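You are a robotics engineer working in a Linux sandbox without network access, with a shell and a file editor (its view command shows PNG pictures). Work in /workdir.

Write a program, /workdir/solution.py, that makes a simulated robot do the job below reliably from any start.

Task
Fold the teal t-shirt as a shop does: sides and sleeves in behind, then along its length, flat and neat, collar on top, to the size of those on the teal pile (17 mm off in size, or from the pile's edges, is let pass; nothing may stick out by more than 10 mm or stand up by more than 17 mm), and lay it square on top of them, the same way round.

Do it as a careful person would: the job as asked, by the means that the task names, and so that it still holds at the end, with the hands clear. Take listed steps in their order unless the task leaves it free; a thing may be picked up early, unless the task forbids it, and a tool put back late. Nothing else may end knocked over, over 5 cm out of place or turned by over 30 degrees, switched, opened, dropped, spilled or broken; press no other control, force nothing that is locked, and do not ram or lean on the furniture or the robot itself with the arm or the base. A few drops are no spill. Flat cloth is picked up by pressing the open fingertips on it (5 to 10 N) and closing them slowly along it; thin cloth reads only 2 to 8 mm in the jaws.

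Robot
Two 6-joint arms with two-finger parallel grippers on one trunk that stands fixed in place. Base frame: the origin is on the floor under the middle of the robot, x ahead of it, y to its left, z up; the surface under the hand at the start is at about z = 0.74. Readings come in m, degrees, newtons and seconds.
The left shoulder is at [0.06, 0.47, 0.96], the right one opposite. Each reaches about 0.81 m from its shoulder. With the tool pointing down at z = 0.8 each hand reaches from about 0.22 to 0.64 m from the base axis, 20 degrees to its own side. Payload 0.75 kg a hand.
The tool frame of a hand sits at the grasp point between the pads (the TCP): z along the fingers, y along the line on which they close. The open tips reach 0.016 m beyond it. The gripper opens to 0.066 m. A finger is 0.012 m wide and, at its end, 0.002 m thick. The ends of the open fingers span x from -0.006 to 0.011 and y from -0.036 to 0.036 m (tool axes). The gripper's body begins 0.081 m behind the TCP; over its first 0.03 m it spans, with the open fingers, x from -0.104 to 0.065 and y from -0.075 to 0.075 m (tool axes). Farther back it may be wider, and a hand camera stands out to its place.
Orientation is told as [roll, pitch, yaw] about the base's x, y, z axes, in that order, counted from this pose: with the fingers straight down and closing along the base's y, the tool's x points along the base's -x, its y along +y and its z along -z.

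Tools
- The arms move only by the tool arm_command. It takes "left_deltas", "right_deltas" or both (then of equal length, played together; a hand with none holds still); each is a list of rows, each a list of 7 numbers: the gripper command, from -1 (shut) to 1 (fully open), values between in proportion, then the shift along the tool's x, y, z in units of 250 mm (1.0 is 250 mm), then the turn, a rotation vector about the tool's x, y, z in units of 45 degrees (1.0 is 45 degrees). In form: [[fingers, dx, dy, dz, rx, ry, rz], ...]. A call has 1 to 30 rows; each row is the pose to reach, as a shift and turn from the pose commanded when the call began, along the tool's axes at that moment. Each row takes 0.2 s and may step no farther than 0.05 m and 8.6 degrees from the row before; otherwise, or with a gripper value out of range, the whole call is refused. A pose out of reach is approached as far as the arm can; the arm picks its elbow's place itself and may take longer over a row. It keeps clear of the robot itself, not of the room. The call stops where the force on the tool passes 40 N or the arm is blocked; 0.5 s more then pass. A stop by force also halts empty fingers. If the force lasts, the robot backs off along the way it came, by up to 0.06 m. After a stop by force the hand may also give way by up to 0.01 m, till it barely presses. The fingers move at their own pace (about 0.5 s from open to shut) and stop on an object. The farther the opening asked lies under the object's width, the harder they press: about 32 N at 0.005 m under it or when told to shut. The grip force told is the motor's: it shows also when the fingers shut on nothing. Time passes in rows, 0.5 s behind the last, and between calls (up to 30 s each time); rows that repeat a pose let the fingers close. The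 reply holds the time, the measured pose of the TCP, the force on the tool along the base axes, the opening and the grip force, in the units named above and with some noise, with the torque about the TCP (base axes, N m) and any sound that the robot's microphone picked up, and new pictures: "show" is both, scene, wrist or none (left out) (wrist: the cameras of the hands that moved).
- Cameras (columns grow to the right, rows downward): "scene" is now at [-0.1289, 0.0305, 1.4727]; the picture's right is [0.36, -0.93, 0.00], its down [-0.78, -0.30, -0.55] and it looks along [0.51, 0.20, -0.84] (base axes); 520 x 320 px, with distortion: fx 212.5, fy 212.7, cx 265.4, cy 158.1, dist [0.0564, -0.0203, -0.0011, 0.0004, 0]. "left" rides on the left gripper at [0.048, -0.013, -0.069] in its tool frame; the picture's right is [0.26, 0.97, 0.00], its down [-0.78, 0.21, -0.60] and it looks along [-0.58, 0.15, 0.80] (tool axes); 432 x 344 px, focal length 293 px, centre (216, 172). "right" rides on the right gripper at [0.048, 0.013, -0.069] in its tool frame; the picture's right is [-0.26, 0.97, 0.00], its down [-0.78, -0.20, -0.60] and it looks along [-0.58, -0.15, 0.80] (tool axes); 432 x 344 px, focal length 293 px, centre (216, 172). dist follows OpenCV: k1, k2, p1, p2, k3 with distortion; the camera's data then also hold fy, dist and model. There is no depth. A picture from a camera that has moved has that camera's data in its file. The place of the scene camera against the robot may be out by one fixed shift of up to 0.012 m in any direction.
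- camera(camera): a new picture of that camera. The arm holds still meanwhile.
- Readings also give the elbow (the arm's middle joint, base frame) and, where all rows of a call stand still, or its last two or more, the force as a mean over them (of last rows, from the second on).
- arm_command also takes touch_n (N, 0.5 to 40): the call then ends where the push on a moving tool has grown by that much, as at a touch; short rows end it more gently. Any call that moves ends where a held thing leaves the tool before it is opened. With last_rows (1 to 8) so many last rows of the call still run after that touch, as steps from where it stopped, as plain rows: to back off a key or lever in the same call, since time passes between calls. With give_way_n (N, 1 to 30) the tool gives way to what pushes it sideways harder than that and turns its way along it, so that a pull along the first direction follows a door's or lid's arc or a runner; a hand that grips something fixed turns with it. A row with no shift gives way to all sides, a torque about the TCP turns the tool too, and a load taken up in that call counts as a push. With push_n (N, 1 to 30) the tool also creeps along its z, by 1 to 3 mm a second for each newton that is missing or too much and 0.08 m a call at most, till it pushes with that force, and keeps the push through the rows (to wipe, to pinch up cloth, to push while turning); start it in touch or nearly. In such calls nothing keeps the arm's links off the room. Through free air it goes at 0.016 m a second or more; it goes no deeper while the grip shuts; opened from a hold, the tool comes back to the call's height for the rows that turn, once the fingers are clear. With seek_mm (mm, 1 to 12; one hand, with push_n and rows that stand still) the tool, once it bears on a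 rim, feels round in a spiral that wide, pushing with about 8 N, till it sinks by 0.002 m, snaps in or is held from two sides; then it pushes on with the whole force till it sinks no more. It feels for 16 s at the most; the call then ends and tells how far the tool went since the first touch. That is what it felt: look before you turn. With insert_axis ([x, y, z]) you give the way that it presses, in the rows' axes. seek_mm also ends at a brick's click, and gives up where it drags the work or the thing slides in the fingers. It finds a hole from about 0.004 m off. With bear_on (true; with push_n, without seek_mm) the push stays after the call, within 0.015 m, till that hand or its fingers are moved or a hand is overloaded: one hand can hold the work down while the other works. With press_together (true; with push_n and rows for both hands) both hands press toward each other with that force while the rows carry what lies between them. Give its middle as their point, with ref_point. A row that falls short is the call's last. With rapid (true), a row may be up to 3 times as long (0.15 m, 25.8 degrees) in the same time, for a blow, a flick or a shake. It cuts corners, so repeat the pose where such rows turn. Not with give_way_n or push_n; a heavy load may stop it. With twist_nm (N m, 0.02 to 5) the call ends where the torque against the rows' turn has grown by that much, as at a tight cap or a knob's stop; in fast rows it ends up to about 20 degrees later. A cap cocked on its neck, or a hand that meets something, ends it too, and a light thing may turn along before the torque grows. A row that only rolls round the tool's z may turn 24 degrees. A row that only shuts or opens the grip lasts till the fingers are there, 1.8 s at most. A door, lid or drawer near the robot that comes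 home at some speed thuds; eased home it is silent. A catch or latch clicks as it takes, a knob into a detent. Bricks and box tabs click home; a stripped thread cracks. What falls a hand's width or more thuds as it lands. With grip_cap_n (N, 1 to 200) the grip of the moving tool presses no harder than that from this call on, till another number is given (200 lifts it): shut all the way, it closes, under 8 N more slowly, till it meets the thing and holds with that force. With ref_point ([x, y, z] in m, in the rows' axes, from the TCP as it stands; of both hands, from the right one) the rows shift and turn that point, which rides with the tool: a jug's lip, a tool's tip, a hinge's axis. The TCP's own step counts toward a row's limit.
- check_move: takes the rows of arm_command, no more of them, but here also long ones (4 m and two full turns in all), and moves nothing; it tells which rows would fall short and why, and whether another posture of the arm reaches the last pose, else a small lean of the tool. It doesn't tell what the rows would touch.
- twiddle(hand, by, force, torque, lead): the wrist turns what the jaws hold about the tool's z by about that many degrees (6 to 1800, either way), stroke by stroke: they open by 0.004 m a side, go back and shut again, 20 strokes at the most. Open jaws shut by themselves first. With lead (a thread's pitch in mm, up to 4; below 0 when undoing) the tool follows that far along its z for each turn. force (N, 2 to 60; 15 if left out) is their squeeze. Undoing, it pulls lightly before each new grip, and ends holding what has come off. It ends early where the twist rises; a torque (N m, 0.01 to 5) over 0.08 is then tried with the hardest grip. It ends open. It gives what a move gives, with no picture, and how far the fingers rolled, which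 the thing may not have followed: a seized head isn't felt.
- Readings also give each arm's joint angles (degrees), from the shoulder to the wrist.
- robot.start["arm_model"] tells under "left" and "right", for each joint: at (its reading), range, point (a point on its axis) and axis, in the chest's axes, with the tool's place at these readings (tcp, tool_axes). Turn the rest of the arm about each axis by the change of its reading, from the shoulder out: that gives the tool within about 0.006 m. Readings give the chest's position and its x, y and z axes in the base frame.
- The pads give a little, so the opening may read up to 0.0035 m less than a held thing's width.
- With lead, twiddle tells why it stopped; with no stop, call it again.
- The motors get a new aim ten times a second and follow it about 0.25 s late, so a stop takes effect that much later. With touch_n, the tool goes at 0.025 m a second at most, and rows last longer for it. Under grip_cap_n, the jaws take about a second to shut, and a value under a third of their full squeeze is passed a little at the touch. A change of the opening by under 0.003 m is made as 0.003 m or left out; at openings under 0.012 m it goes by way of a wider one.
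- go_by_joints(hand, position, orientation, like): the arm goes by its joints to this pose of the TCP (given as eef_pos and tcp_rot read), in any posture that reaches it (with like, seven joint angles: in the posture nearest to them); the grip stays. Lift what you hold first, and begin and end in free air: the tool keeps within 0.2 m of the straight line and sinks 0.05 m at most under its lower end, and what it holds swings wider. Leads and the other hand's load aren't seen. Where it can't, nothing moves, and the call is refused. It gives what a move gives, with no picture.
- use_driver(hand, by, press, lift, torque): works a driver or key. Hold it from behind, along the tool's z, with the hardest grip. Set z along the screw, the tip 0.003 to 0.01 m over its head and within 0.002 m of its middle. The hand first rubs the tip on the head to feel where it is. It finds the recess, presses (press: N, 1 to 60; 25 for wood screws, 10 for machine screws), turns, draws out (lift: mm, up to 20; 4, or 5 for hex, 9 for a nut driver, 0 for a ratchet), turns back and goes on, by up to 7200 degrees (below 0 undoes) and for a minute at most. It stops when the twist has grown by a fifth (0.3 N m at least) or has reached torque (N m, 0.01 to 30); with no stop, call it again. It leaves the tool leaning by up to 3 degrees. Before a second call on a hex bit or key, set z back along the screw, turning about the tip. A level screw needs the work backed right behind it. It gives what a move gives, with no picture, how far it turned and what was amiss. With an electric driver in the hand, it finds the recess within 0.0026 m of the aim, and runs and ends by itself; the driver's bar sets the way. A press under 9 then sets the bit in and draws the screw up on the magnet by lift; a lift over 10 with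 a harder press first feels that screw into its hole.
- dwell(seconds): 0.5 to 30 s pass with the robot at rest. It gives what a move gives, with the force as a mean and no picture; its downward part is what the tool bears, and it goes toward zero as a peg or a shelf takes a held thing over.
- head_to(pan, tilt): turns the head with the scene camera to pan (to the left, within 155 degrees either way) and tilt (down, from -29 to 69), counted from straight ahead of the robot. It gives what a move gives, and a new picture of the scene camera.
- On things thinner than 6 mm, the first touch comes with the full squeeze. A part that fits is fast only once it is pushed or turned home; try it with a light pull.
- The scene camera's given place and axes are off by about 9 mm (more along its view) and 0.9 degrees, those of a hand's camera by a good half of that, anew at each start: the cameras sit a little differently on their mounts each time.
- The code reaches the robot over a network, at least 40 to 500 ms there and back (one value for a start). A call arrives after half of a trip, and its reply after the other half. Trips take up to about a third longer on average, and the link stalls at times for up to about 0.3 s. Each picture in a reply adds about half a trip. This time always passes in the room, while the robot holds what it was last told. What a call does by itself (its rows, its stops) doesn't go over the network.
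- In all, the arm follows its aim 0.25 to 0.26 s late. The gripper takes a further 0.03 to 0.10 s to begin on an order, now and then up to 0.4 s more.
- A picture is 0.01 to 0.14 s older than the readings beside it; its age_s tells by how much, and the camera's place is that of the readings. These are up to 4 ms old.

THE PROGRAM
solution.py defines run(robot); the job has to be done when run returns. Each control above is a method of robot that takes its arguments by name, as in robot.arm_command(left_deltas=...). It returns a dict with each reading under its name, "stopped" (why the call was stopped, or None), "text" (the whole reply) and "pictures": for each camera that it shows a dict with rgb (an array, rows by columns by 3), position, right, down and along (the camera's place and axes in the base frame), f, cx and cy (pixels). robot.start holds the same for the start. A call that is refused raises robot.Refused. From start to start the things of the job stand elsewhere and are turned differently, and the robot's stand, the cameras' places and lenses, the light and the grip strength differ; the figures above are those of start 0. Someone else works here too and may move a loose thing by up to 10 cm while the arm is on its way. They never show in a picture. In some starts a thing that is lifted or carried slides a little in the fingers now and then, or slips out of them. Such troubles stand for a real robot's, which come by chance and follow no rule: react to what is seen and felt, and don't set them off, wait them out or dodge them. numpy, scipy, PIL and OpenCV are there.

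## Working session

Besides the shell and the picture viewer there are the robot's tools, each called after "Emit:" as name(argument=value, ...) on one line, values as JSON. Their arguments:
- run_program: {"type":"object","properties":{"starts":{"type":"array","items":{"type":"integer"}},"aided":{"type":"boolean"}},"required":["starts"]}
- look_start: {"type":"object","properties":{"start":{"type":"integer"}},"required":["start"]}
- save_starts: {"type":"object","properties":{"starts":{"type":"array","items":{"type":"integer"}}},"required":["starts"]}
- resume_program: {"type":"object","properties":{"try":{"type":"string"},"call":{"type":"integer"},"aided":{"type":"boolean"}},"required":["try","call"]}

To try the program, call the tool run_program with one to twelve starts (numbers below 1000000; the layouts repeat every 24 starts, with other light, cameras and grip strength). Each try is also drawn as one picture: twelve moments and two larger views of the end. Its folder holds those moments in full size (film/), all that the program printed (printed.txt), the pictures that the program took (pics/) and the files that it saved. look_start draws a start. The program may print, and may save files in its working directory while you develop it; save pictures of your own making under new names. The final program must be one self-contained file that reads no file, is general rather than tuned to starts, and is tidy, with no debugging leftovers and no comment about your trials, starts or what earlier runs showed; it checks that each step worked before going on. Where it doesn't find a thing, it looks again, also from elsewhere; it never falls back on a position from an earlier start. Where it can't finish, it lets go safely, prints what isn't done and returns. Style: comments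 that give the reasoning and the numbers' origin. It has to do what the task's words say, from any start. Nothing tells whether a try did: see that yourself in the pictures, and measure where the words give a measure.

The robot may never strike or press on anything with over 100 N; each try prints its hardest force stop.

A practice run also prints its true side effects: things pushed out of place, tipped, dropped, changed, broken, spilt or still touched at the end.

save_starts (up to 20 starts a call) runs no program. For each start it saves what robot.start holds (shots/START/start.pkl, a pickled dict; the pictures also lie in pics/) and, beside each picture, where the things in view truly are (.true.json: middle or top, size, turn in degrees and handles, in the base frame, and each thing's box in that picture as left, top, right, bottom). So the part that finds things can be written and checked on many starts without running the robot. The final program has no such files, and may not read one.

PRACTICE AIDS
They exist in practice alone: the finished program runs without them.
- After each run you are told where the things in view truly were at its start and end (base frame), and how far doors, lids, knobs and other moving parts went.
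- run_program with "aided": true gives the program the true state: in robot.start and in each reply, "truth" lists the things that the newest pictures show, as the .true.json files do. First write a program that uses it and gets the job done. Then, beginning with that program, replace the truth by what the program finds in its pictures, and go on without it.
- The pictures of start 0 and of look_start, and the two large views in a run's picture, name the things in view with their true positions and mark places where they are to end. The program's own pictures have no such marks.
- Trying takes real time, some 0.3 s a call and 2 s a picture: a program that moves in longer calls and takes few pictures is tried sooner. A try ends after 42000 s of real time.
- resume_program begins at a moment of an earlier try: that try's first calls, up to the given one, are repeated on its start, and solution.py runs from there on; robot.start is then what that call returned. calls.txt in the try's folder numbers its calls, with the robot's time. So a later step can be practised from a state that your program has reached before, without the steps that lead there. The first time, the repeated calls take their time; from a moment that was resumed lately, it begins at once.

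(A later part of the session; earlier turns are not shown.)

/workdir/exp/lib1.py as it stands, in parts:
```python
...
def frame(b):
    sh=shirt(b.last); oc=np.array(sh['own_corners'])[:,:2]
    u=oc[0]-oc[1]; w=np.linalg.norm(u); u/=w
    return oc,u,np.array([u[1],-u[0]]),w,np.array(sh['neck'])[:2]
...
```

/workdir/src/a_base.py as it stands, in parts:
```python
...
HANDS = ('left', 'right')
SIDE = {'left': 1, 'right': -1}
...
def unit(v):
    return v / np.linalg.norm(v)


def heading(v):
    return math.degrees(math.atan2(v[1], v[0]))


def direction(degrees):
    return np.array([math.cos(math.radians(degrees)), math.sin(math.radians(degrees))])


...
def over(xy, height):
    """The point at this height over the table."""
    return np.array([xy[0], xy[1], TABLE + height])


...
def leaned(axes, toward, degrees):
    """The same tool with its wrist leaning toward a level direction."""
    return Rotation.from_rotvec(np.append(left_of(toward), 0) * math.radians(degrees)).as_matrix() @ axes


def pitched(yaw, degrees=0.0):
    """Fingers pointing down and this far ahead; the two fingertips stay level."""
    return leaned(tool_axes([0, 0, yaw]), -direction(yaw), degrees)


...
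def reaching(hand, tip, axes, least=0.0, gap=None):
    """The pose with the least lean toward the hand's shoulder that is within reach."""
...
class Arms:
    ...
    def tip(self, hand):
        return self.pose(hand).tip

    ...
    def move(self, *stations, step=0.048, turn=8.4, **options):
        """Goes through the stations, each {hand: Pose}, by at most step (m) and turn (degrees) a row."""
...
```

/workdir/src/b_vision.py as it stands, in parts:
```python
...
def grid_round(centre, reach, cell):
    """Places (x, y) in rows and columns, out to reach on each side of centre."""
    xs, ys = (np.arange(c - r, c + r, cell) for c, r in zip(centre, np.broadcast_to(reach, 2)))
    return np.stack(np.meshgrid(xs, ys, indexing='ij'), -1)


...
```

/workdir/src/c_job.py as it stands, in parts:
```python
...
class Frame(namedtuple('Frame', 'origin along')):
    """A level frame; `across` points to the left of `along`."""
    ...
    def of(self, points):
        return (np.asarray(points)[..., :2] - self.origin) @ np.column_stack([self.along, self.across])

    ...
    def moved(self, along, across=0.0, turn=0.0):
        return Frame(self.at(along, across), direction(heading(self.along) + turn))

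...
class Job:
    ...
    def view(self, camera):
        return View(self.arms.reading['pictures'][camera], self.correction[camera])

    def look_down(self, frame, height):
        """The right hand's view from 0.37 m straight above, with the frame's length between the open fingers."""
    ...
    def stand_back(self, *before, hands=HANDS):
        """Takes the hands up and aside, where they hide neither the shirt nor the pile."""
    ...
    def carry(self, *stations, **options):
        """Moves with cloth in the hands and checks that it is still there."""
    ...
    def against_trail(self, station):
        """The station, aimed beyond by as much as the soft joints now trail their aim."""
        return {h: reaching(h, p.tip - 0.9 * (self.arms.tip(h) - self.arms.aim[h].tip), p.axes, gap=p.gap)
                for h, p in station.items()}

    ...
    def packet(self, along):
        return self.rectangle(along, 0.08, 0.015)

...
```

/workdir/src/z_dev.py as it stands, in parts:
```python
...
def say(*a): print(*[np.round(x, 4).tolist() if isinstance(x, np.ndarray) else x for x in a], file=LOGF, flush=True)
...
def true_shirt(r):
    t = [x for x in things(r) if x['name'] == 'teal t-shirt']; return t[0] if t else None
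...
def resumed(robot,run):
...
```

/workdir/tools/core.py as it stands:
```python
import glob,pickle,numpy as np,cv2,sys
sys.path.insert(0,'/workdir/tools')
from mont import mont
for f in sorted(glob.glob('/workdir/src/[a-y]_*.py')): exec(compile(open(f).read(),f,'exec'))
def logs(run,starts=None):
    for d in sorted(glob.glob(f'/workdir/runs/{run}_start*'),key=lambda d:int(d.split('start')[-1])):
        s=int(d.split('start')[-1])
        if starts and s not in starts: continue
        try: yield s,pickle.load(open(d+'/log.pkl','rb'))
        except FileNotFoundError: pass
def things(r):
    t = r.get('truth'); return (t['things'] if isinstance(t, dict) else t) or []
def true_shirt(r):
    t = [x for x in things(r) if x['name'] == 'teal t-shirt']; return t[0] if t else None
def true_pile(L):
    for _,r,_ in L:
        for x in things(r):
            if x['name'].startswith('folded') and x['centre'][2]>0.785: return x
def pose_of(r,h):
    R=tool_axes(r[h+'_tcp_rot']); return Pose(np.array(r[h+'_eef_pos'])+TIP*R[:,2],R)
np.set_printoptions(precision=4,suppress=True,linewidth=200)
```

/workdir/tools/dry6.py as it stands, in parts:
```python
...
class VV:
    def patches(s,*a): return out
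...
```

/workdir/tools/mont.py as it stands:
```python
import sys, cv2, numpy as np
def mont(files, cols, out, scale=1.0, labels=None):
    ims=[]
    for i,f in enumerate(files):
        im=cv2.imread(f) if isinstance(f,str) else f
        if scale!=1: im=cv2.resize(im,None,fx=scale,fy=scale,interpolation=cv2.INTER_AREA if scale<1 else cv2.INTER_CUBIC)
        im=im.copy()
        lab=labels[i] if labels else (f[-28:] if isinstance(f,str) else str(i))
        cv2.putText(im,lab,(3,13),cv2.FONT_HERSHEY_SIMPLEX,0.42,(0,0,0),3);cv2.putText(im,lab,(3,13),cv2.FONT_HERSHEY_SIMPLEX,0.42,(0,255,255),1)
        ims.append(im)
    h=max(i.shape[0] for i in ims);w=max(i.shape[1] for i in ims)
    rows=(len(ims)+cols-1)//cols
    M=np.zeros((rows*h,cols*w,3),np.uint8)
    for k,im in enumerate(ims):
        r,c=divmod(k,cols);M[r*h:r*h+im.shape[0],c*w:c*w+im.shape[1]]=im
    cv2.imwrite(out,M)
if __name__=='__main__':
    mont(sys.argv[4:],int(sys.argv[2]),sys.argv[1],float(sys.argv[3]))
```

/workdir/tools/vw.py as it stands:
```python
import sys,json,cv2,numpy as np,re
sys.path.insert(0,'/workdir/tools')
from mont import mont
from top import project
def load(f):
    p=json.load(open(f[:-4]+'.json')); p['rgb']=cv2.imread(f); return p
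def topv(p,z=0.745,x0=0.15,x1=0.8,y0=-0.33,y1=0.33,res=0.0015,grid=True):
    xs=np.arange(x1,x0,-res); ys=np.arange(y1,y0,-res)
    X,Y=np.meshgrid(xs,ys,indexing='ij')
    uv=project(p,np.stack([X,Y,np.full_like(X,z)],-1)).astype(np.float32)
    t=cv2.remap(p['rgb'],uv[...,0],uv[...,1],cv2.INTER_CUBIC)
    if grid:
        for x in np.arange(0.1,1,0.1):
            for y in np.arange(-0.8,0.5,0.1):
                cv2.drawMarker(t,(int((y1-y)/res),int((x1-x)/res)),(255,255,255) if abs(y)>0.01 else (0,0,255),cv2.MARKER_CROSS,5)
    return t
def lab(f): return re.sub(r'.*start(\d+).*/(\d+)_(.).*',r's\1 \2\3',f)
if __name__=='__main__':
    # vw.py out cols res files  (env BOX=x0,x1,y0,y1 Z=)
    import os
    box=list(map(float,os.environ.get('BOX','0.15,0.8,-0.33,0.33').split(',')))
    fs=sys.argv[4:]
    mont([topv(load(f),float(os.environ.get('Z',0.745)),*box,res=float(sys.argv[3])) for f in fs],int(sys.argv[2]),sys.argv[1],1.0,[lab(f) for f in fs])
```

```bash
cd /workdir && python3 tools/pics.py /tmp/b.png 6 0.58 065 'l:turn_onto_pile.carry:0,r:turn_onto_pile.carry:0,l:fold_length.carry:0,r:fold_length.carry:0,l:fold_length.carry:1,r:fold_length.carry:1' 145,147,149,151,153,155
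```

```text
(no output)
```

View /tmp/b.png

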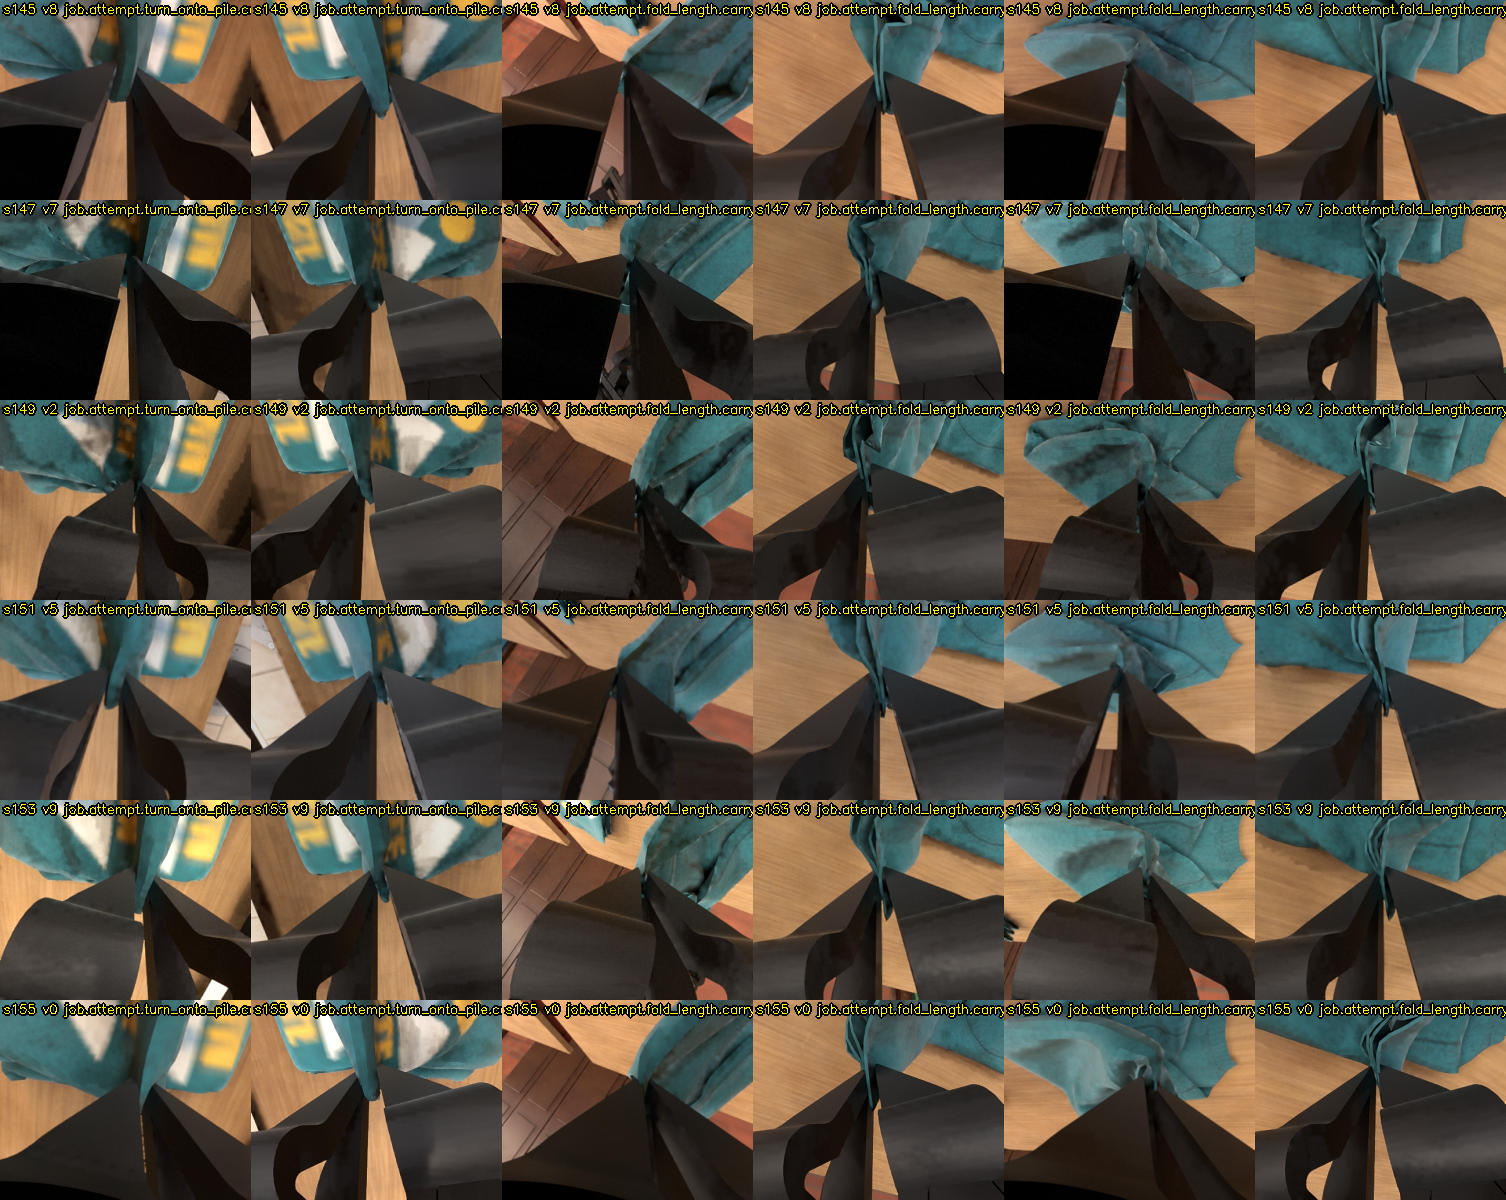

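```bash
cd /workdir && for r in 059 060 061; do echo "=== $r"; sed -n '/^def run(robot)/,$p' runs/${r}_start7/solution.py | tail -n +6 | cut -c1-220 | head -40; grep -A2 "^\[" runs/${r}_start7/log.txt | grep "gap\|^\[" | cut -c1-150 | sed 's/F \[.*\] gap/gap/' | head -32; done
```

```text
=== 059
P=dict(span=0.315,span2=0.315,cuff=0.006,pull=0.025,fold=0.0895,hemfold=0.072,flean=16,fcuff=0.006,fhigh=0.022,fsweep=0.035,bite=0.010,lat=0.014,lpitch=26,back=0.195,short=0.018,sweep=0.03,stack=0.018,cbite=0.022,clat=0.
def job(robot):
    j,s,t=resumed(robot,'058'); say('variant',s,P)
    j.stand_back()
    j.turn_onto_pile(0); j.look_down(BENCH.origin,0.02)
[1] job.stand_back both t=168.3 real=1  
     left tip [0.2966, 0.4534, 1.1103] [-1.1, -24.5, -18.8] err [-3, 3, -10] gap 0.066  
     right tip [0.2973, -0.4537, 1.1103] [0.7, -25.3, 19.6] err [-3, -4, -10] gap 0.066  
[2] job.turn_onto_pile.pinch both t=173.2 real=4  
     left tip [0.5279, 0.0703, 0.8227] [-20.0, 19.2, 81.0] err [3, 5, 1] gap 0.066  
     right tip [0.5235, -0.0638, 0.8248] [20.4, 15.2, -88.0] err [6, -5, 3] gap 0.066  
[3] job.turn_onto_pile.pinch both t=174.2 real=7  
     left tip [0.5233, 0.0757, 0.7654] [-20.3, 19.0, 81.0] err [6, 6, 2] gap 0.056  
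     right tip [0.5218, -0.0646, 0.7639] [20.3, 15.3, -87.8] err [5, -2, 2] gap 0.0556  
[4] job.turn_onto_pile.pinch both t=175.1 real=14  
     left tip [0.5231, 0.0752, 0.7549] [-20.5, 19.0, 80.8] err [8, 6, 6] gap 0.056  
     right tip [0.5237, -0.0668, 0.752] [20.5, 15.5, -87.9] err [5, -1, 3] gap 0.0556  
[5] job.turn_onto_pile.pinch! both t=178.6 real=46  
     left tip [0.5392, 0.0704, 0.752] [-31.5, 17.3, 77.0] err [-2, 3, 3] gap 0.0046  
     right tip [0.5487, -0.0669, 0.7487] [31.8, 13.9, -84.8] err [4, 1, 0] gap 0.004  
[6] job.turn_onto_pile.carry both t=180.8 real=66  
     left tip [0.4639, 0.0759, 0.8866] [0.6, 15.2, 90.1] err [4, 4, -13] gap 0.004  
     right tip [0.4621, -0.0767, 0.8849] [-1.0, 15.1, -90.3] err [3, -5, -15] gap 0.0034  
[7] job.turn_onto_pile.carry both t=183.7 real=89  
     left tip [0.3455, 0.0773, 0.8271] [12.2, 15.1, 93.6] err [1, 6, -3] gap 0.004  
     right tip [0.3447, -0.0782, 0.8257] [-12.3, 15.0, -93.5] err [0, -6, -4] gap 0.0032  
[8] job.turn_onto_pile.carry both t=185.2 real=102  
     left tip [0.4133, 0.0715, 0.7677] [20.5, 14.4, 95.4] err [0, 5, -3] gap 0.004  
     right tip [0.416, -0.0721, 0.7686] [-20.6, 14.3, -95.9] err [2, -6, -3] gap 0.0032  
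[9] job.turn_onto_pile.let_go.stand_back both t=190.1 real=116  
     left tip [0.3138, 0.4311, 1.1043] [-2.2, -22.4, -11.2] err [2, 2, -1] gap 0.0632  
     right tip [0.3143, -0.4316, 1.1032] [2.0, -21.9, 11.2] err [3, -2, -3] gap 0.0632  
[10] job.turn_onto_pile.let_go.stand_back both t=191.4 real=117  
     left tip [0.3014, 0.4502, 1.1187] [-0.3, -25.6, -19.7] err [1, 0, -1] gap 0.066  
     right tip [0.3009, -0.4514, 1.1172] [0.4, -25.1, 19.6] err [1, -1, -3] gap 0.066  
[11] job.look_down right t=195.2 real=120  
     right tip [0.3356, 0.0063, 1.0352] [-0.1, 36.2, -91.6] err [3, -7, -8] gap 0.066  
=== 060
P=dict(inner=0.06,clat=0.028,copen=0.056,stack=0.015,depth=0.008,cap=32)
def scoop(self):
    arms=self.arms
    shirt,length,_=self.packet(BENCH.along)
    def holding(frame, half, height, lean=0):
        return {h: reaching(h, over(frame.at(0, half * SIDE[h]), height),
                            leaned(pitched(heading(frame.along) + 90 * SIDE[h], -16), frame.along, lean)) for h in HANDS}
    corners={h:Corner(shirt.at(-length/2,0.09*SIDE[h]),unit(SIDE[h]*shirt.across-shirt.along),None,None,0,height=0.008,shape='rounded') for h in HANDS}
    end=Frame(shirt.at(-0.09,0),shirt.along)
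    arms.move(holding(end,0.12,0.22),holding(end,0.075,0.14),holding(end,0.07,0.082,-15),show='wrist')
    inner={h:self.corner_close_up(h,corners[h])+P['inner']*shirt.along-P['clat']*SIDE[h]*shirt.across for h in HANDS}
    off={h:np.zeros(3) for h in HANDS}
    def pose(gap,height):
        roll=min(math.asin(min(1,P['stack']/max(gap,1e-3))),math.radians(P['cap'])); g=max(gap,0.018)
        return {h:Pose(over(inner[h]-shirt.along*gap*math.cos(roll)/2,height+g*math.sin(roll)/2)+off[h],
                       leaned(pitched(heading(shirt.along)+90*SIDE[h],-16),-shirt.along,math.degrees(roll)),gap) for h in HANDS}
    for z in (0.03,0.012):
        off={h:-0.9*(arms.tip(h)-arms.aim[h].tip) for h in HANDS}
        arms.move(pose(P['copen'],z))
    st=pose(P['copen'],0.012); off={h:-0.9*(arms.tip(h)-arms.aim[h].tip) for h in HANDS}
    for g in (P['copen'],0.046,0.036,0.026,0.016,0.0):
        arms.move(pose(g,0.002-P['depth']),pose(g,0.002-P['depth']),show='wrist')
    left, right = (arms.tip(hand)[:2] for hand in HANDS)
    start, half = Frame((left + right) / 2, -left_of(unit(left - right))), np.linalg.norm(left - right) / 2
    self.carry(holding(start,half,0.07),show='both')
def job(robot):
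    j,s,t=resumed(robot,'058'); say('variant',s,P)
    scoop(j)
[1] job.scoop both t=172.1 real=3  
     left tip [0.5329, 0.0801, 0.8042] [-14.5, 14.6, 83.4] err [4, 7, -18] gap 0.066  
     right tip [0.5247, -0.0732, 0.8064] [15.0, 14.5, -89.5] err [4, -6, -16] gap 0.066  
[2] job.scoop both t=173.5 real=4  
     left tip [0.5353, 0.0709, 0.7893] [-15.3, 14.9, 83.2] err [4, 9, -4] gap 0.056  
     right tip [0.5346, -0.0655, 0.7885] [16.2, 15.3, -89.2] err [3, -5, -3] gap 0.056  
[3] job.scoop both t=174.3 real=8  
     left tip [0.5374, 0.069, 0.7626] [-15.8, 15.2, 83.4] err [6, 8, -1] gap 0.056  
     right tip [0.5373, -0.0638, 0.7652] [16.9, 15.6, -88.9] err [5, -2, 3] gap 0.056  
[4] job.scoop both t=175.2 real=19  
     left tip [0.5392, 0.0675, 0.7519] [-16.6, 15.7, 83.3] err [10, 7, 10] gap 0.0566  
     right tip [0.5385, -0.0629, 0.7489] [17.4, 16.1, -88.8] err [8, 1, 10] gap 0.056  
[5] job.scoop both t=176.3 real=30  
     left tip [0.5395, 0.0663, 0.7519] [-19.6, 14.9, 82.1] err [5, 6, 10] gap 0.047  
     right tip [0.5455, -0.0606, 0.7492] [21.1, 16.2, -87.7] err [9, 4, 10] gap 0.0458  
[6] job.scoop both t=177.3 real=41 stopped in row 2 (left hand): the force on the tool passed its limit at 40 N (the readings are from after the stop)
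     left tip [0.5411, 0.0644, 0.7513] [-22.2, 14.4, 81.3] err [2, 4, 9] gap 0.0344  
     right tip [0.5459, -0.0592, 0.7526] [23.6, 16.0, -87.4] err [5, 5, 14] gap 0.0358  
[7] job.scoop both t=179.1 real=61  
     left tip [0.552, 0.0606, 0.7513] [-33.6, 14.5, 78.4] err [7, 0, 10] gap 0.0246  
     right tip [0.5543, -0.0578, 0.7509] [34.3, 15.0, -84.3] err [8, 7, 13] gap 0.0252  
[8] job.scoop both t=180.2 real=76  
     left tip [0.5522, 0.0595, 0.7489] [-33.6, 14.5, 78.2] err [3, 0, 10] gap 0.0152  
     right tip [0.5539, -0.0584, 0.7487] [34.1, 14.6, -83.9] err [3, 7, 13] gap 0.0156  
[9] job.scoop both t=181.8 real=96  
     left tip [0.557, 0.0548, 0.7493] [-33.5, 14.6, 78.1] err [1, -5, 10] gap 0.0084  
     right tip [0.5599, -0.0581, 0.749] [34.2, 14.7, -83.8] err [2, 7, 13] gap 0.0076  
[10] job.scoop.carry both t=183.3 real=116  
     left tip [0.557, 0.0555, 0.8116] [-4.8, 20.2, 89.7] err [0, 1, 2] gap 0.008  
     right tip [0.5619, -0.0604, 0.8074] [4.9, 19.5, -87.4] err [2, -2, -3] gap 0.007  
=== 061
P=dict(span=0.315,span2=0.315,cuff=0.006,pull=0.025,fold=0.0895,hemfold=0.072,flean=16,fcuff=0.006,fhigh=0.022,fsweep=0.035,bite=0.010,lat=0.014,lpitch=26,back=0.195,short=0.018,sweep=0.03,stack=0.015,cbite=0.034,clat=0.
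def job(robot):
    j,s,t=resumed(robot,'058'); say('variant',s,P)
    j.stand_back()
    j.turn_onto_pile(0); j.look_down(BENCH.origin,0.02)
[1] job.stand_back both t=168.3 real=1  
     left tip [0.2966, 0.4534, 1.1103] [-1.1, -24.5, -18.8] err [-3, 3, -10] gap 0.066  
     right tip [0.2973, -0.4537, 1.1103] [0.7, -25.3, 19.6] err [-3, -4, -10] gap 0.066  
[2] job.turn_onto_pile.pinch both t=173.1 real=4  
     left tip [0.5399, 0.0669, 0.8257] [-17.7, 27.1, 79.3] err [3, 4, 4] gap 0.066  
     right tip [0.5366, -0.0631, 0.8247] [17.2, 19.3, -88.2] err [7, -6, 3] gap 0.066  
[3] job.turn_onto_pile.pinch both t=174.2 real=6  
     left tip [0.5333, 0.0711, 0.7697] [-17.6, 27.1, 79.0] err [1, 0, 2] gap 0.056  
     right tip [0.5349, -0.0635, 0.7723] [17.2, 19.4, -87.5] err [4, -1, 3] gap 0.0556  
[4] job.turn_onto_pile.pinch both t=174.9 real=13  
     left tip [0.5357, 0.0758, 0.7596] [-17.7, 27.1, 79.1] err [2, 1, 3] gap 0.056  
     right tip [0.538, -0.0677, 0.7593] [17.3, 19.4, -87.5] err [5, -1, 4] gap 0.0556  
[5] job.turn_onto_pile.pinch! both t=177.8 real=50  
     left tip [0.5607, 0.0723, 0.7512] [-33.6, 24.0, 71.6] err [0, -1, -1] gap 0.0044  
     right tip [0.5672, -0.06, 0.7468] [32.8, 17.6, -82.2] err [7, 8, -4] gap 0.0076  
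[6] job.turn_onto_pile.carry both t=180.1 real=80  
     left tip [0.4636, 0.072, 0.8856] [0.7, 15.6, 90.7] err [4, 3, -14] gap 0.0042  
     right tip [0.4622, -0.0751, 0.8806] [-1.1, 15.1, -90.6] err [3, -6, -19] gap 0.0068  
[7] job.turn_onto_pile.carry both t=183.1 real=109  
     left tip [0.344, 0.0731, 0.827] [12.3, 15.3, 93.9] err [-1, 4, -3] gap 0.0042  
     right tip [0.3438, -0.0764, 0.8221] [-12.7, 15.0, -94.0] err [-1, -7, -8] gap 0.0066  
[8] job.turn_onto_pile.carry both t=184.6 real=127  
     left tip [0.4131, 0.07, 0.7672] [20.9, 14.4, 96.2] err [-2, 4, -3] gap 0.0042  
     right tip [0.4163, -0.0712, 0.7665] [-21.2, 13.9, -96.1] err [1, -9, -9] gap 0.0064  
[9] job.turn_onto_pile.let_go.stand_back both t=189.5 real=145  
     left tip [0.3114, 0.4295, 1.104] [-2.1, -21.7, -11.0] err [0, 0, -2] gap 0.0636  
     right tip [0.313, -0.4321, 1.1015] [1.7, -21.6, 11.2] err [1, -3, -4] gap 0.0608  
[10] job.turn_onto_pile.let_go.stand_back both t=190.3 real=147  
     left tip [0.299, 0.4497, 1.1181] [-0.5, -24.8, -18.6] err [-1, 0, -2] gap 0.0636  
     right tip [0.301, -0.4518, 1.1154] [0.1, -24.7, 18.9] err [1, -2, -5] gap 0.0656  
[11] job.look_down right t=194.1 real=149  
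     right tip [0.3365, 0.0062, 1.0305] [-0.2, 35.8, -91.6] err [4, -7, -13] gap 0.0656  
```

```bash
cd /workdir && cat tools/dry6.py && cat > exp/s1.py <<'EOF'
P=dict(span=0.285,span2=0.305,pull=0.025,nfold=0.08,nhem=0.088,fold=0.0725,hemfold=0.074,fsweep=0.03,bite=0.010,lat=0.014,lpitch=26,back=0.195,short=0.038,sweep=0.03,hemroll=7,end=0.013,out=0.225,lean=15,shoveh=0.011)
Q=dict(along=0.05,clear=0.006,opening=0.05,stack=0.012,cap=30,mid=60,lean=35,push=7,lead=1.0,part=0.004)
def own(j,tag,z0=0.74):
    T=true_shirt(j.arms.reading); c=np.array(T['corners'])[:,:2]; n=np.array(T['neck'][:2]); far=c[np.argsort(-np.linalg.norm(c-n,axis=1))[:2]]
    f=Frame(n,unit(far.mean(0)-n))
    say('OWN',tag,*[f"{nm} {np.round(1000*np.r_[f.of(p),p[2]-z0]).astype(int)}" for nm,p in zip(('fhem','nhem','ncuff','fcuff'),T['own_corners'])],'neck',T['neck'],'top',round(1000*(T['top_z']-z0)),np.round(1000*f.of(c)).astype(int).tolist())
def flip(self,goal,base=0.0):
    arms=self.arms
    shirt,length,width=self.packet(STAGE.along)
    def holding(frame,along,half,height,lean,turn=0,gap=None):
        return {h:reaching(h,over(frame.at(along,half*SIDE[h]),height),leaned(pitched(heading(frame.along)+(turn-180)*SIDE[h]),SIDE[h]*frame.across,lean),gap=gap) for h in HANDS}
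    end=shirt.moved(-length/2)
    arms.move(holding(end,0.05,0.16,0.22,25,90),holding(end,0.05,0.1,0.14,25),holding(end,0.05,0.08,0.085,20),show='wrist')
    rim={}; tips={}
    for h in HANDS:
        pts=end.of(np.concatenate(self.view(h).patches(grid_round(end.at(0.04,0.07*SIDE[h]),0.07,0.001),0.008)))
        tips[h]=pts[:,0].min()
        rim[h]=(SIDE[h]*pts[np.abs(pts[:,0]-tips[h]-Q['along'])<0.012,1]).max()
    say('RIM',rim,tips)
    off={h:np.zeros(3) for h in HANDS}
    def roll(gap): return min(math.asin(min(1,Q['stack']/max(gap,1e-3))),math.radians(Q['cap']))
    reach=Q['opening']*math.cos(roll(Q['opening']))/2
    def pose(gap,height,wiggle=0):
        inward=Q['lead']*(reach-max(gap,0.007)*math.cos(roll(gap))/2)
        st={h:holding(end,tips[h]+Q['along']+wiggle,rim[h]+Q['clear']-reach-inward+0.002,height+max(gap,0.007)*math.sin(roll(gap))/2,math.degrees(roll(gap)),0,gap)[h] for h in HANDS}
        return {h:p._replace(tip=p.tip+off[h]) for h,p in st.items()}
    for z in (0.028,0.009):
        off={h:-0.9*(arms.tip(h)-arms.aim[h].tip) for h in HANDS}
        arms.move(pose(Q['opening'],z),show='wrist' if z<0.02 else 'none')
    arms.move(*[pose(Q['opening'],0.009)]*5,*[pose(Q['opening']*s,0.009,0.0006*(i%2==0)) for i,s in enumerate((0.8,0.62,0.46,0.3,0.15,0,0,0))],push_n=Q['push'],show='both')
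    held=[end.of(arms.tip(h)) for h in HANDS]; along=np.mean([t[0] for t in held]); half=abs(held[0][1]-held[-1][1])/2+Q['part']
    say('HELD',held)
    self.way=[]
    self.carry(holding(end,along,half,0.06,40,15),show='both'); own(self,'lifted')
    self.carry(holding(end,along+0.04,half,0.15,55,55),holding(end,along+0.06,half,0.22,Q['mid'],90),step=0.04,show='both'); own(self,'hang')
    def at(a,height,lean,turn): return holding(goal,a,half,base+height,lean,turn)
    self.carry(at(-0.13,0.22,Q['mid'],90),at(-0.13,0.16,Q['mid'],95),at(-0.07,0.125,55,120),at(0.01,0.07,45,150),step=0.04,show='both')
    self.carry(self.against_trail(at(0.06,0.022,Q['lean'],178)),step=0.025,show='both'); own(self,'down')
    held=dict(arms.aim)
    self.stand_back(*({h:reaching(h,held[h].tip+np.append(goal.across*SIDE[h]*out,rise),held[h].axes,gap=gap) for h in HANDS}
        for out,rise,gap in ((0,0.001,0.016),(0.02,0.002,0.028),(0.045,0.004,None),(0.06,0.07,None),(0.08,0.14,None))))
    own(self,'laid',0.74+base)
def job(robot):
    global STAGE
    STAGE=Frame(np.array([0.47,0.04]),direction(0))
    j,s,t=resumed(robot,'066'); say('variant',s,P,Q)
    j.stand_back(); own(j,'stage')
    goal=Frame(np.array([0.4,0.0]),direction(0))
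    flip(j,goal); j.look_down(goal,0.02)
EOF
```

```text
import sys; sys.path.insert(0,'tools')
src=open('tools/dry.py').read()
exec(src[:src.index('def go(')].replace("len(sys.argv)>2","False"))
e=open(f'exp/{sys.argv[1]}.py').read(); exec(e[:e.index('def job')]); own=lambda *a:None
PKG=[(0,0.05),(0.02,0.09),(0.225,0.09),(0.225,-0.095),(0.02,-0.095),(0,-0.05)]
M=Mock(); M.v=True
STAGE=Frame(np.array([0.47,0.04]),direction(0))
j=Job(M); j.stand_back(); out=[poly(Frame(np.array([0.365,0.21]),direction(-90)),PKG)]; j.shirt=lambda *a:out[0]
def slide(way,h,*a,**k):
    out[0]=poly(Frame(STAGE.at(-0.112,0),STAGE.along),PKG); return Job.slide(j,way,h,*a,**k)
j.slide=slide
class VV:
    def patches(s,*a): return out
j.view=lambda c:VV()
j.stage(); j.look_down(STAGE,0.02); j.stand_back(); goal=Frame(np.array([0.4,0.0]),direction(0)); flip(j,goal); j.look_down(goal,0.02)
for t,w in M.worst.items(): print(f'{t:50s}',{k:round(float(v),3) for k,v in w.items()})
```

```bash
cd /workdir && cat tools/dry.py | head -90; sed -i 's/^PKG=.*/PKG=[(0,0.05),(0.02,0.09),(0.225,0.09),(0.225,-0.095),(0.02,-0.095),(0,-0.05)]/' tools/dry6.py; V=flip python3 tools/dry6.py s1 2>&1 | cut -c1-220 | tail -60
```

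```text
# dry run of the later steps with made-up perception; flags joint limits and hand-hand clearance
import sys; sys.path.insert(0,'tools')
exec(open('tools/core.py').read())
import inspect,re,os
exec(re.match(r'P=.*',open(f'exp/{sys.argv[1]}.py').read()).group(0))
say=lambda *a:None; tell=say; short=str
if len(sys.argv)>2:
  for s,L in logs('043',[0]):
    for t,r,c in L[-3:]+L[5:7]:
        for h in HANDS: p=pose_of(r,h); print(np.round(posture(h,p.tip,p.axes),2),r[h+'_joint angles'])
def cloud(p):
    pts=[(x,y,z) for x in (-0.104,-0.05,0,0.065) for y in (-0.075,0,0.075) for z in (-0.081,-0.111) if not (abs(y)>0 and x<-0.06)]+[(0.065,0,-0.056)]+[(0,0,z) for z in (-0.15,-0.2)]
    return p.tip-TIP*p.axes[:,2]+np.array(pts)@p.axes.T
def inside(q,p):
    l=(q-(p.tip-TIP*p.axes[:,2]))@p.axes
    d=np.maximum(np.maximum(np.array([-0.05,-0.075,-0.2])-l,l-np.array([0.065,0.075,-0.081])),0); return np.linalg.norm(d,axis=1).min()
class Mock:
    def __init__(s):
        s.start=dict(pickle.load(open('shots/0/start.pkl','rb'))); s.r=dict(s.start); s.worst={}
    def arm_command(s,show=None,**kw):
        f=inspect.currentframe().f_back; rows=f.f_locals['rows']; first,last=f.f_locals['first'],f.f_locals['last']; names=[]
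        while f.f_back: names.append(f.f_code.co_name); f=f.f_back
        tag='.'.join(n for n in names[::-1] if n not in('move','go'))
        w=s.worst.setdefault(tag,dict(slack=1,j7=0,bend=180,gap=1,near=1,low=1))
        now={h:pose_of(s.r,h) for h in HANDS}
        for i in range(first+1,last+1):
            for h in rows:
                p=rows[h][i]; now[h]=p; sp,d,b,t=posture(h,p.tip,p.axes)
                w['slack']=min(w['slack'],slack(h,p.tip,p.axes)); w['j7']=max(w['j7'],abs(t)); w['bend']=min(w['bend'],b)
                w['near']=min(w['near'],np.linalg.norm((p.tip-SHOULDER[h])[:2])); w['low']=min(w['low'],cloud(p)[:,2].min()-TABLE)
            g=min(inside(cloud(now['left']),now['right']),inside(cloud(now['right']),now['left'])); w['gap']=min(w['gap'],g)
            if os.environ.get('V') and re.search(os.environ['V'],tag) and s.v and i%2==0: print(tag[-14:],*[f"{h[0]} {np.round(now[h].tip,3)} z{np.round(now[h].axes[:2,2],2)} {np.round(posture(h,now[h].tip,now[h].axes)[2:])}" for h in HANDS],round(g,3))
        for h in rows:
            p=rows[h][last]; s.r[h+'_eef_pos']=p.tip-TIP*p.axes[:,2]; s.r[h+'_tcp_rot']=Rotation.from_matrix(p.axes@np.diag([-1.,1,-1])).as_euler('xyz',degrees=True)
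            s.r[h+'_finger_gap']=max(p.gap,0.003)
        s.r.update(stopped=None,text=''); return dict(s.r)
def poly(f,pts):
    pts=np.array([f.at(*p) for p in pts]); return np.concatenate([np.linspace(a,b,int(np.linalg.norm(a-b)/0.002)+1) for a,b in zip(pts,np.roll(pts,-1,0))])
def go(home,psi,dy=0):
    j=Job(M); j.pile=j.home=home; j.stand_back(); j.corner_close_up=lambda h,c:c.place
    f=Frame(np.array([0.335,0.13+dy]),direction(psi))
    out=[poly(f,[(0,0.05),(0.03,0.16),(0.095,0.245),(0.17,0.2),(0.15,0.1625),(0.44,0.1625),(0.44,-0.095),(0.02,-0.095),(0,-0.05)])]
    j.shirt=lambda *a:out[0]
    st={'pile':home,'pkg':None}
    def slide(way,height,*a,**k):
        st['pile' if height>0.05 else 'pkg']=way[-1]; return Job.slide(j,way,height,*a,**k)
    j.slide=slide
    def folded(height,near=None):
        if height<0.03: return Frame(st['pkg'].at(0.015,0),st['pkg'].along)
        fr=inspect.currentframe().f_back.f_back
        if 'end' in fr.f_locals and fr.f_code.co_name=='shove': st['pile']=fr.f_locals['end']
        return st['pile']
    j.folded=folded
    j.make_room(); j.fold_far_side()
    out[0]=poly(f,[(0,0.05),(0.02,0.09),(0.44,0.075),(0.44,-0.095),(0.02,-0.095),(0,-0.05)])
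    carry=j.carry
    def c2(*a,**k):
        carry(*a,**k); out[0]=poly(f,[(0.05,0.09),(0.24-P['back'],0.075),(0.24-P['back'],-0.095),(0.05,-0.095)])
    j.carry=c2; st['pkg']=j.fold_length(); j.carry=carry
    j.stage(st['pkg'].origin); j.fetch_pile(); j.tow_onto_pile()
    try: j.return_pile()
    except Trouble as e: print(e)
    return st
M=Mock()
H=[(0.45,-0.39,-4),(0.5,-0.49,-1),(0.357,-0.59,-27),(0.54,-0.53,12),(0.473,-0.405,33),(0.427,-0.647,-22),(0.325,-0.515,20),(0.545,-0.595,-29),(0.4,-0.423,-29),(0.579,-0.627,-22),(0.392,-0.64,13),(0.354,-0.384,8),(0.58,-0.38,-33),(0.32,-0.38,-33),(0.58,-0.65,33)]
for i,(x,y,h) in enumerate(H):
    M.v=i==int(os.environ.get('I',1)); st=go(Frame(np.array([x,y]),direction(h)),P['psi']+(-5,0,5)[i%3],(-0.01,0.005)[i%2]); print((x,y,h),np.round(1000*(st['pile'].origin-[x,y])),round(heading(st['pile'].along)-h),end=' | ')
print('\npkg')
for t,w in M.worst.items(): print(f'{t:50s}',{k:round(float(v),3) for k,v in w.items()})
flip l [0.408 0.111 0.785] z[0.   0.17] [ 133. -137.] r [ 0.408 -0.026  0.755] z[-0.    0.45] [  37. -158.] 0.142
flip l [0.408 0.106 0.785] z[ 0.   -0.13] [ 124. -132.] r [ 0.408 -0.026  0.755] z[-0.    0.46] [  37. -159.] 0.174
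flip l [0.408 0.102 0.784] z[-0.   -0.41] [ 128. -124.] r [ 0.408 -0.026  0.755] z[-0.    0.46] [  37. -160.] 0.203
flip l [0.408 0.098 0.781] z[-0.   -0.65] [ 123. -113.] r [ 0.408 -0.026  0.755] z[-0.    0.47] [  37. -160.] 0.211
flip l [0.408 0.095 0.777] z[-0.   -0.84] [ 113. -107.] r [ 0.408 -0.026  0.755] z[-0.    0.47] [  36. -161.] 0.211
flip l [0.408 0.093 0.773] z[-0.   -0.96] [  98. -105.] r [ 0.408 -0.025  0.755] z[-0.    0.48] [  36. -162.] 0.207
flip l [0.408 0.092 0.768] z[-0. -1.] [  81. -107.] r [ 0.408 -0.025  0.755] z[-0.    0.48] [  36. -162.] 0.196
flip l [0.409 0.093 0.764] z[-0.   -0.95] [  63. -114.] r [ 0.409 -0.025  0.755] z[-0.    0.49] [  36. -163.] 0.169
flip l [0.409 0.094 0.76 ] z[-0.   -0.82] [  46. -129.] r [ 0.409 -0.025  0.755] z[-0.    0.49] [  35. -164.] 0.138
flip l [0.409 0.098 0.756] z[-0.   -0.62] [  34. -159.] r [ 0.409 -0.025  0.755] z[-0.   0.5] [  35. -165.] 0.107
flip l [0.408 0.096 0.753] z[-0.  -0.5] [  33. -180.] r [ 0.408 -0.021  0.753] z[-0.   0.5] [  35. -164.] 0.084
flip l [0.408 0.092 0.751] z[-0.  -0.5] [  33. -180.] r [ 0.408 -0.017  0.751] z[-0.   0.5] [  35. -164.] 0.077
flip l [0.408 0.092 0.751] z[-0.  -0.5] [  33. -180.] r [ 0.408 -0.017  0.751] z[-0.   0.5] [  35. -164.] 0.077
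flip.carry l [0.408 0.095 0.784] z[-0.01 -0.6 ] [  36. -179.] r [ 0.408 -0.02   0.784] z[-0.01  0.6 ] [  35. -166.] 0.099
flip.carry l [0.411 0.098 0.804] z[ 0.05 -0.57] [  33. -175.] r [ 0.41  -0.021  0.805] z[-0.    0.65] [  36. -165.] 0.111
flip.carry l [0.414 0.099 0.808] z[ 0.12 -0.5 ] [  29. -172.] r [ 0.412 -0.021  0.809] z[-0.01  0.66] [  37. -164.] 0.102
flip.carry l [0.418 0.1   0.812] z[ 0.21 -0.45] [  24. -169.] r [ 0.414 -0.021  0.814] z[-0.01  0.67] [  38. -162.] 0.082
flip.carry l [0.421 0.101 0.817] z[ 0.3  -0.41] [  18. -168.] r [ 0.416 -0.021  0.819] z[-0.02  0.68] [  38. -161.] 0.076
flip.carry l [0.425 0.101 0.822] z[ 0.4  -0.39] [  13. -173.] r [ 0.418 -0.021  0.824] z[-0.02  0.69] [  39. -159.] 0.094
flip.carry l [0.429 0.101 0.827] z[ 0.49 -0.39] [  8. 161.] r [ 0.42  -0.021  0.828] z[-0.02  0.7 ] [  40. -158.] 0.111
flip.carry l [0.432 0.101 0.833] z[ 0.57 -0.42] [  9. 112.] r [ 0.422 -0.021  0.833] z[-0.02  0.71] [  40. -156.] 0.118
flip.carry l [0.435 0.101 0.839] z[ 0.62 -0.46] [15. 93.] r [ 0.424 -0.021  0.838] z[-0.02  0.72] [  41. -155.] 0.119
flip.carry l [0.437 0.1   0.845] z[ 0.65 -0.52] [22. 92.] r [ 0.427 -0.021  0.843] z[-0.02  0.73] [  42. -153.] 0.124
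flip.carry l [0.439 0.099 0.85 ] z[ 0.65 -0.59] [30. 96.] r [ 0.429 -0.021  0.847] z[-0.02  0.74] [  42. -152.] 0.137
flip.carry l [0.441 0.098 0.856] z[ 0.62 -0.67] [ 36. 102.] r [ 0.431 -0.021  0.852] z[-0.02  0.75] [  43. -150.] 0.146
flip.carry l [0.442 0.097 0.861] z[ 0.57 -0.74] [ 41. 110.] r [ 0.433 -0.021  0.857] z[-0.02  0.76] [  43. -149.] 0.166
flip.carry l [0.443 0.096 0.867] z[ 0.49 -0.81] [ 44. 117.] r [ 0.435 -0.021  0.862] z[-0.02  0.77] [  44. -147.] 0.186
flip.carry l [0.444 0.095 0.871] z[ 0.4  -0.86] [ 46. 124.] r [ 0.437 -0.021  0.866] z[-0.02  0.78] [  44. -146.] 0.193
flip.carry l [0.444 0.095 0.876] z[ 0.3  -0.89] [ 48. 130.] r [ 0.439 -0.021  0.871] z[-0.02  0.79] [  44. -144.] 0.194
flip.carry l [0.445 0.095 0.88 ] z[ 0.21 -0.91] [ 48. 135.] r [ 0.441 -0.021  0.876] z[-0.01  0.8 ] [  45. -143.] 0.195
flip.carry l [0.446 0.095 0.883] z[ 0.12 -0.9 ] [ 49. 139.] r [ 0.444 -0.021  0.881] z[-0.01  0.8 ] [  45. -141.] 0.19
flip.carry l [0.447 0.096 0.887] z[ 0.05 -0.87] [ 49. 143.] r [ 0.446 -0.021  0.885] z[-0.    0.81] [  45. -139.] 0.193
flip.carry l [0.448 0.096 0.89 ] z[ 0.   -0.82] [ 50. 147.] r [ 0.448 -0.021  0.89 ] z[0.   0.82] [  45. -138.] 0.181
flip.carry l [0.456 0.096 0.918] z[-0.01 -0.84] [ 53. 130.] r [ 0.456 -0.021  0.918] z[-0.01  0.84] [  48. -121.] 0.2
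flip.carry l [0.464 0.096 0.946] z[-0.   -0.86] [ 56. 113.] r [ 0.464 -0.021  0.946] z[-0.    0.86] [  51. -105.] 0.211
flip.carry l [0.402 0.084 0.96 ] z[ 0.   -0.87] [ 50. 109.] r [ 0.402 -0.034  0.96 ] z[0.   0.87] [  46. -104.] 0.214
flip.carry l [0.336 0.071 0.96 ] z[ 0.   -0.87] [ 44. 113.] r [ 0.336 -0.046  0.96 ] z[0.   0.87] [  42. -111.] 0.214
flip.carry l [0.27  0.059 0.96 ] z[ 0.   -0.87] [ 36. 116.] r [ 0.27  -0.059  0.96 ] z[0.   0.87] [  36. -116.] 0.214
flip.carry l [0.27  0.059 0.9  ] z[ 0.   -0.87] [ 38. 131.] r [ 0.27  -0.059  0.9  ] z[0.   0.87] [  38. -131.] 0.214
flip.carry l [0.3   0.059 0.882] z[ 0.   -0.84] [ 38. 115.] r [ 0.3   -0.059  0.882] z[0.   0.84] [  38. -115.] 0.206
flip.carry l [0.33  0.059 0.865] z[ 0.   -0.82] [38. 98.] r [ 0.33  -0.059  0.865] z[0.   0.82] [ 38. -98.] 0.184
flip.carry l [0.37  0.059 0.837] z[ 0.01 -0.77] [37. 75.] r [ 0.37  -0.059  0.837] z[0.01 0.77] [ 37. -75.] 0.153
flip.carry l [0.41  0.059 0.81 ] z[ 0.   -0.71] [37. 49.] r [ 0.41  -0.059  0.81 ] z[0.   0.71] [ 37. -49.] 0.128
flip.carry l [0.435 0.059 0.786] z[ 0.01 -0.64] [37. 25.] r [ 0.435 -0.059  0.786] z[0.01 0.64] [ 37. -25.] 0.111
flip.carry l [0.46  0.059 0.762] z[-0.   -0.57] [40.  0.] r [ 0.46  -0.059  0.762] z[0.   0.57] [40. -0.] 0.104
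lip.stand_back l [0.46  0.079 0.764] z[-0.   -0.57] [40.  4.] r [ 0.46  -0.079  0.764] z[0.   0.57] [40. -4.] 0.144
lip.stand_back l [0.46  0.111 0.799] z[-0.   -0.57] [43.  5.] r [ 0.46  -0.111  0.799] z[0.   0.57] [43. -5.] 0.209
lip.stand_back l [0.46  0.129 0.867] z[-0.   -0.57] [50. -2.] r [ 0.46  -0.129  0.867] z[0.   0.57] [50.  2.] 0.244
lip.stand_back l [0.442 0.174 0.926] z[ 0.04 -0.53] [54. -4.] r [ 0.442 -0.174  0.926] z[0.04 0.53] [54.  4.] 0.317
lip.stand_back l [0.406 0.243 0.974] z[ 0.12 -0.43] [58. -4.] r [ 0.406 -0.243  0.974] z[0.12 0.43] [58.  4.] 0.424
lip.stand_back l [0.371 0.312 1.022] z[ 0.21 -0.33] [64. -1.] r [ 0.371 -0.312  1.022] z[0.21 0.33] [64.  1.] 0.532
lip.stand_back l [0.335 0.381 1.071] z[ 0.3  -0.24] [73.  7.] r [ 0.335 -0.381  1.071] z[0.3  0.24] [73. -7.] 0.643
lip.stand_back l [0.3  0.45 1.12] z[ 0.4  -0.14] [83. 23.] r [ 0.3  -0.45  1.12] z[0.4  0.14] [ 83. -23.] 0.756
stand_back                                         {'slack': 0.029, 'j7': 103.112, 'bend': 67.045, 'gap': 0.233, 'near': 0.241, 'low': 0.314}
stage.slide.slide.press                            {'slack': 0.006, 'j7': 114.327, 'bend': 26.82, 'gap': 0.006, 'near': 0.249, 'low': 0.075}
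stage.slide.slide.press.stand_back                 {'slack': 0.01, 'j7': 94.439, 'bend': 37.783, 'gap': 0.035, 'near': 0.241, 'low': 0.12}
look_down                                          {'slack': -0.018, 'j7': 123.644, 'bend': 65.28, 'gap': 0.376, 'near': 0.253, 'low': 0.297}
flip                                               {'slack': -0.101, 'j7': 179.99, 'bend': 32.815, 'gap': 0.0, 'near': 0.257, 'low': -0.171}
flip.carry                                         {'slack': 0.021, 'j7': 179.26, 'bend': 7.195, 'gap': 0.076, 'near': 0.462, 'low': 0.057}
flip.stand_back                                    {'slack': 0.021, 'j7': 23.41, 'bend': 39.548, 'gap': 0.104, 'near': 0.241, 'low': 0.058}
```

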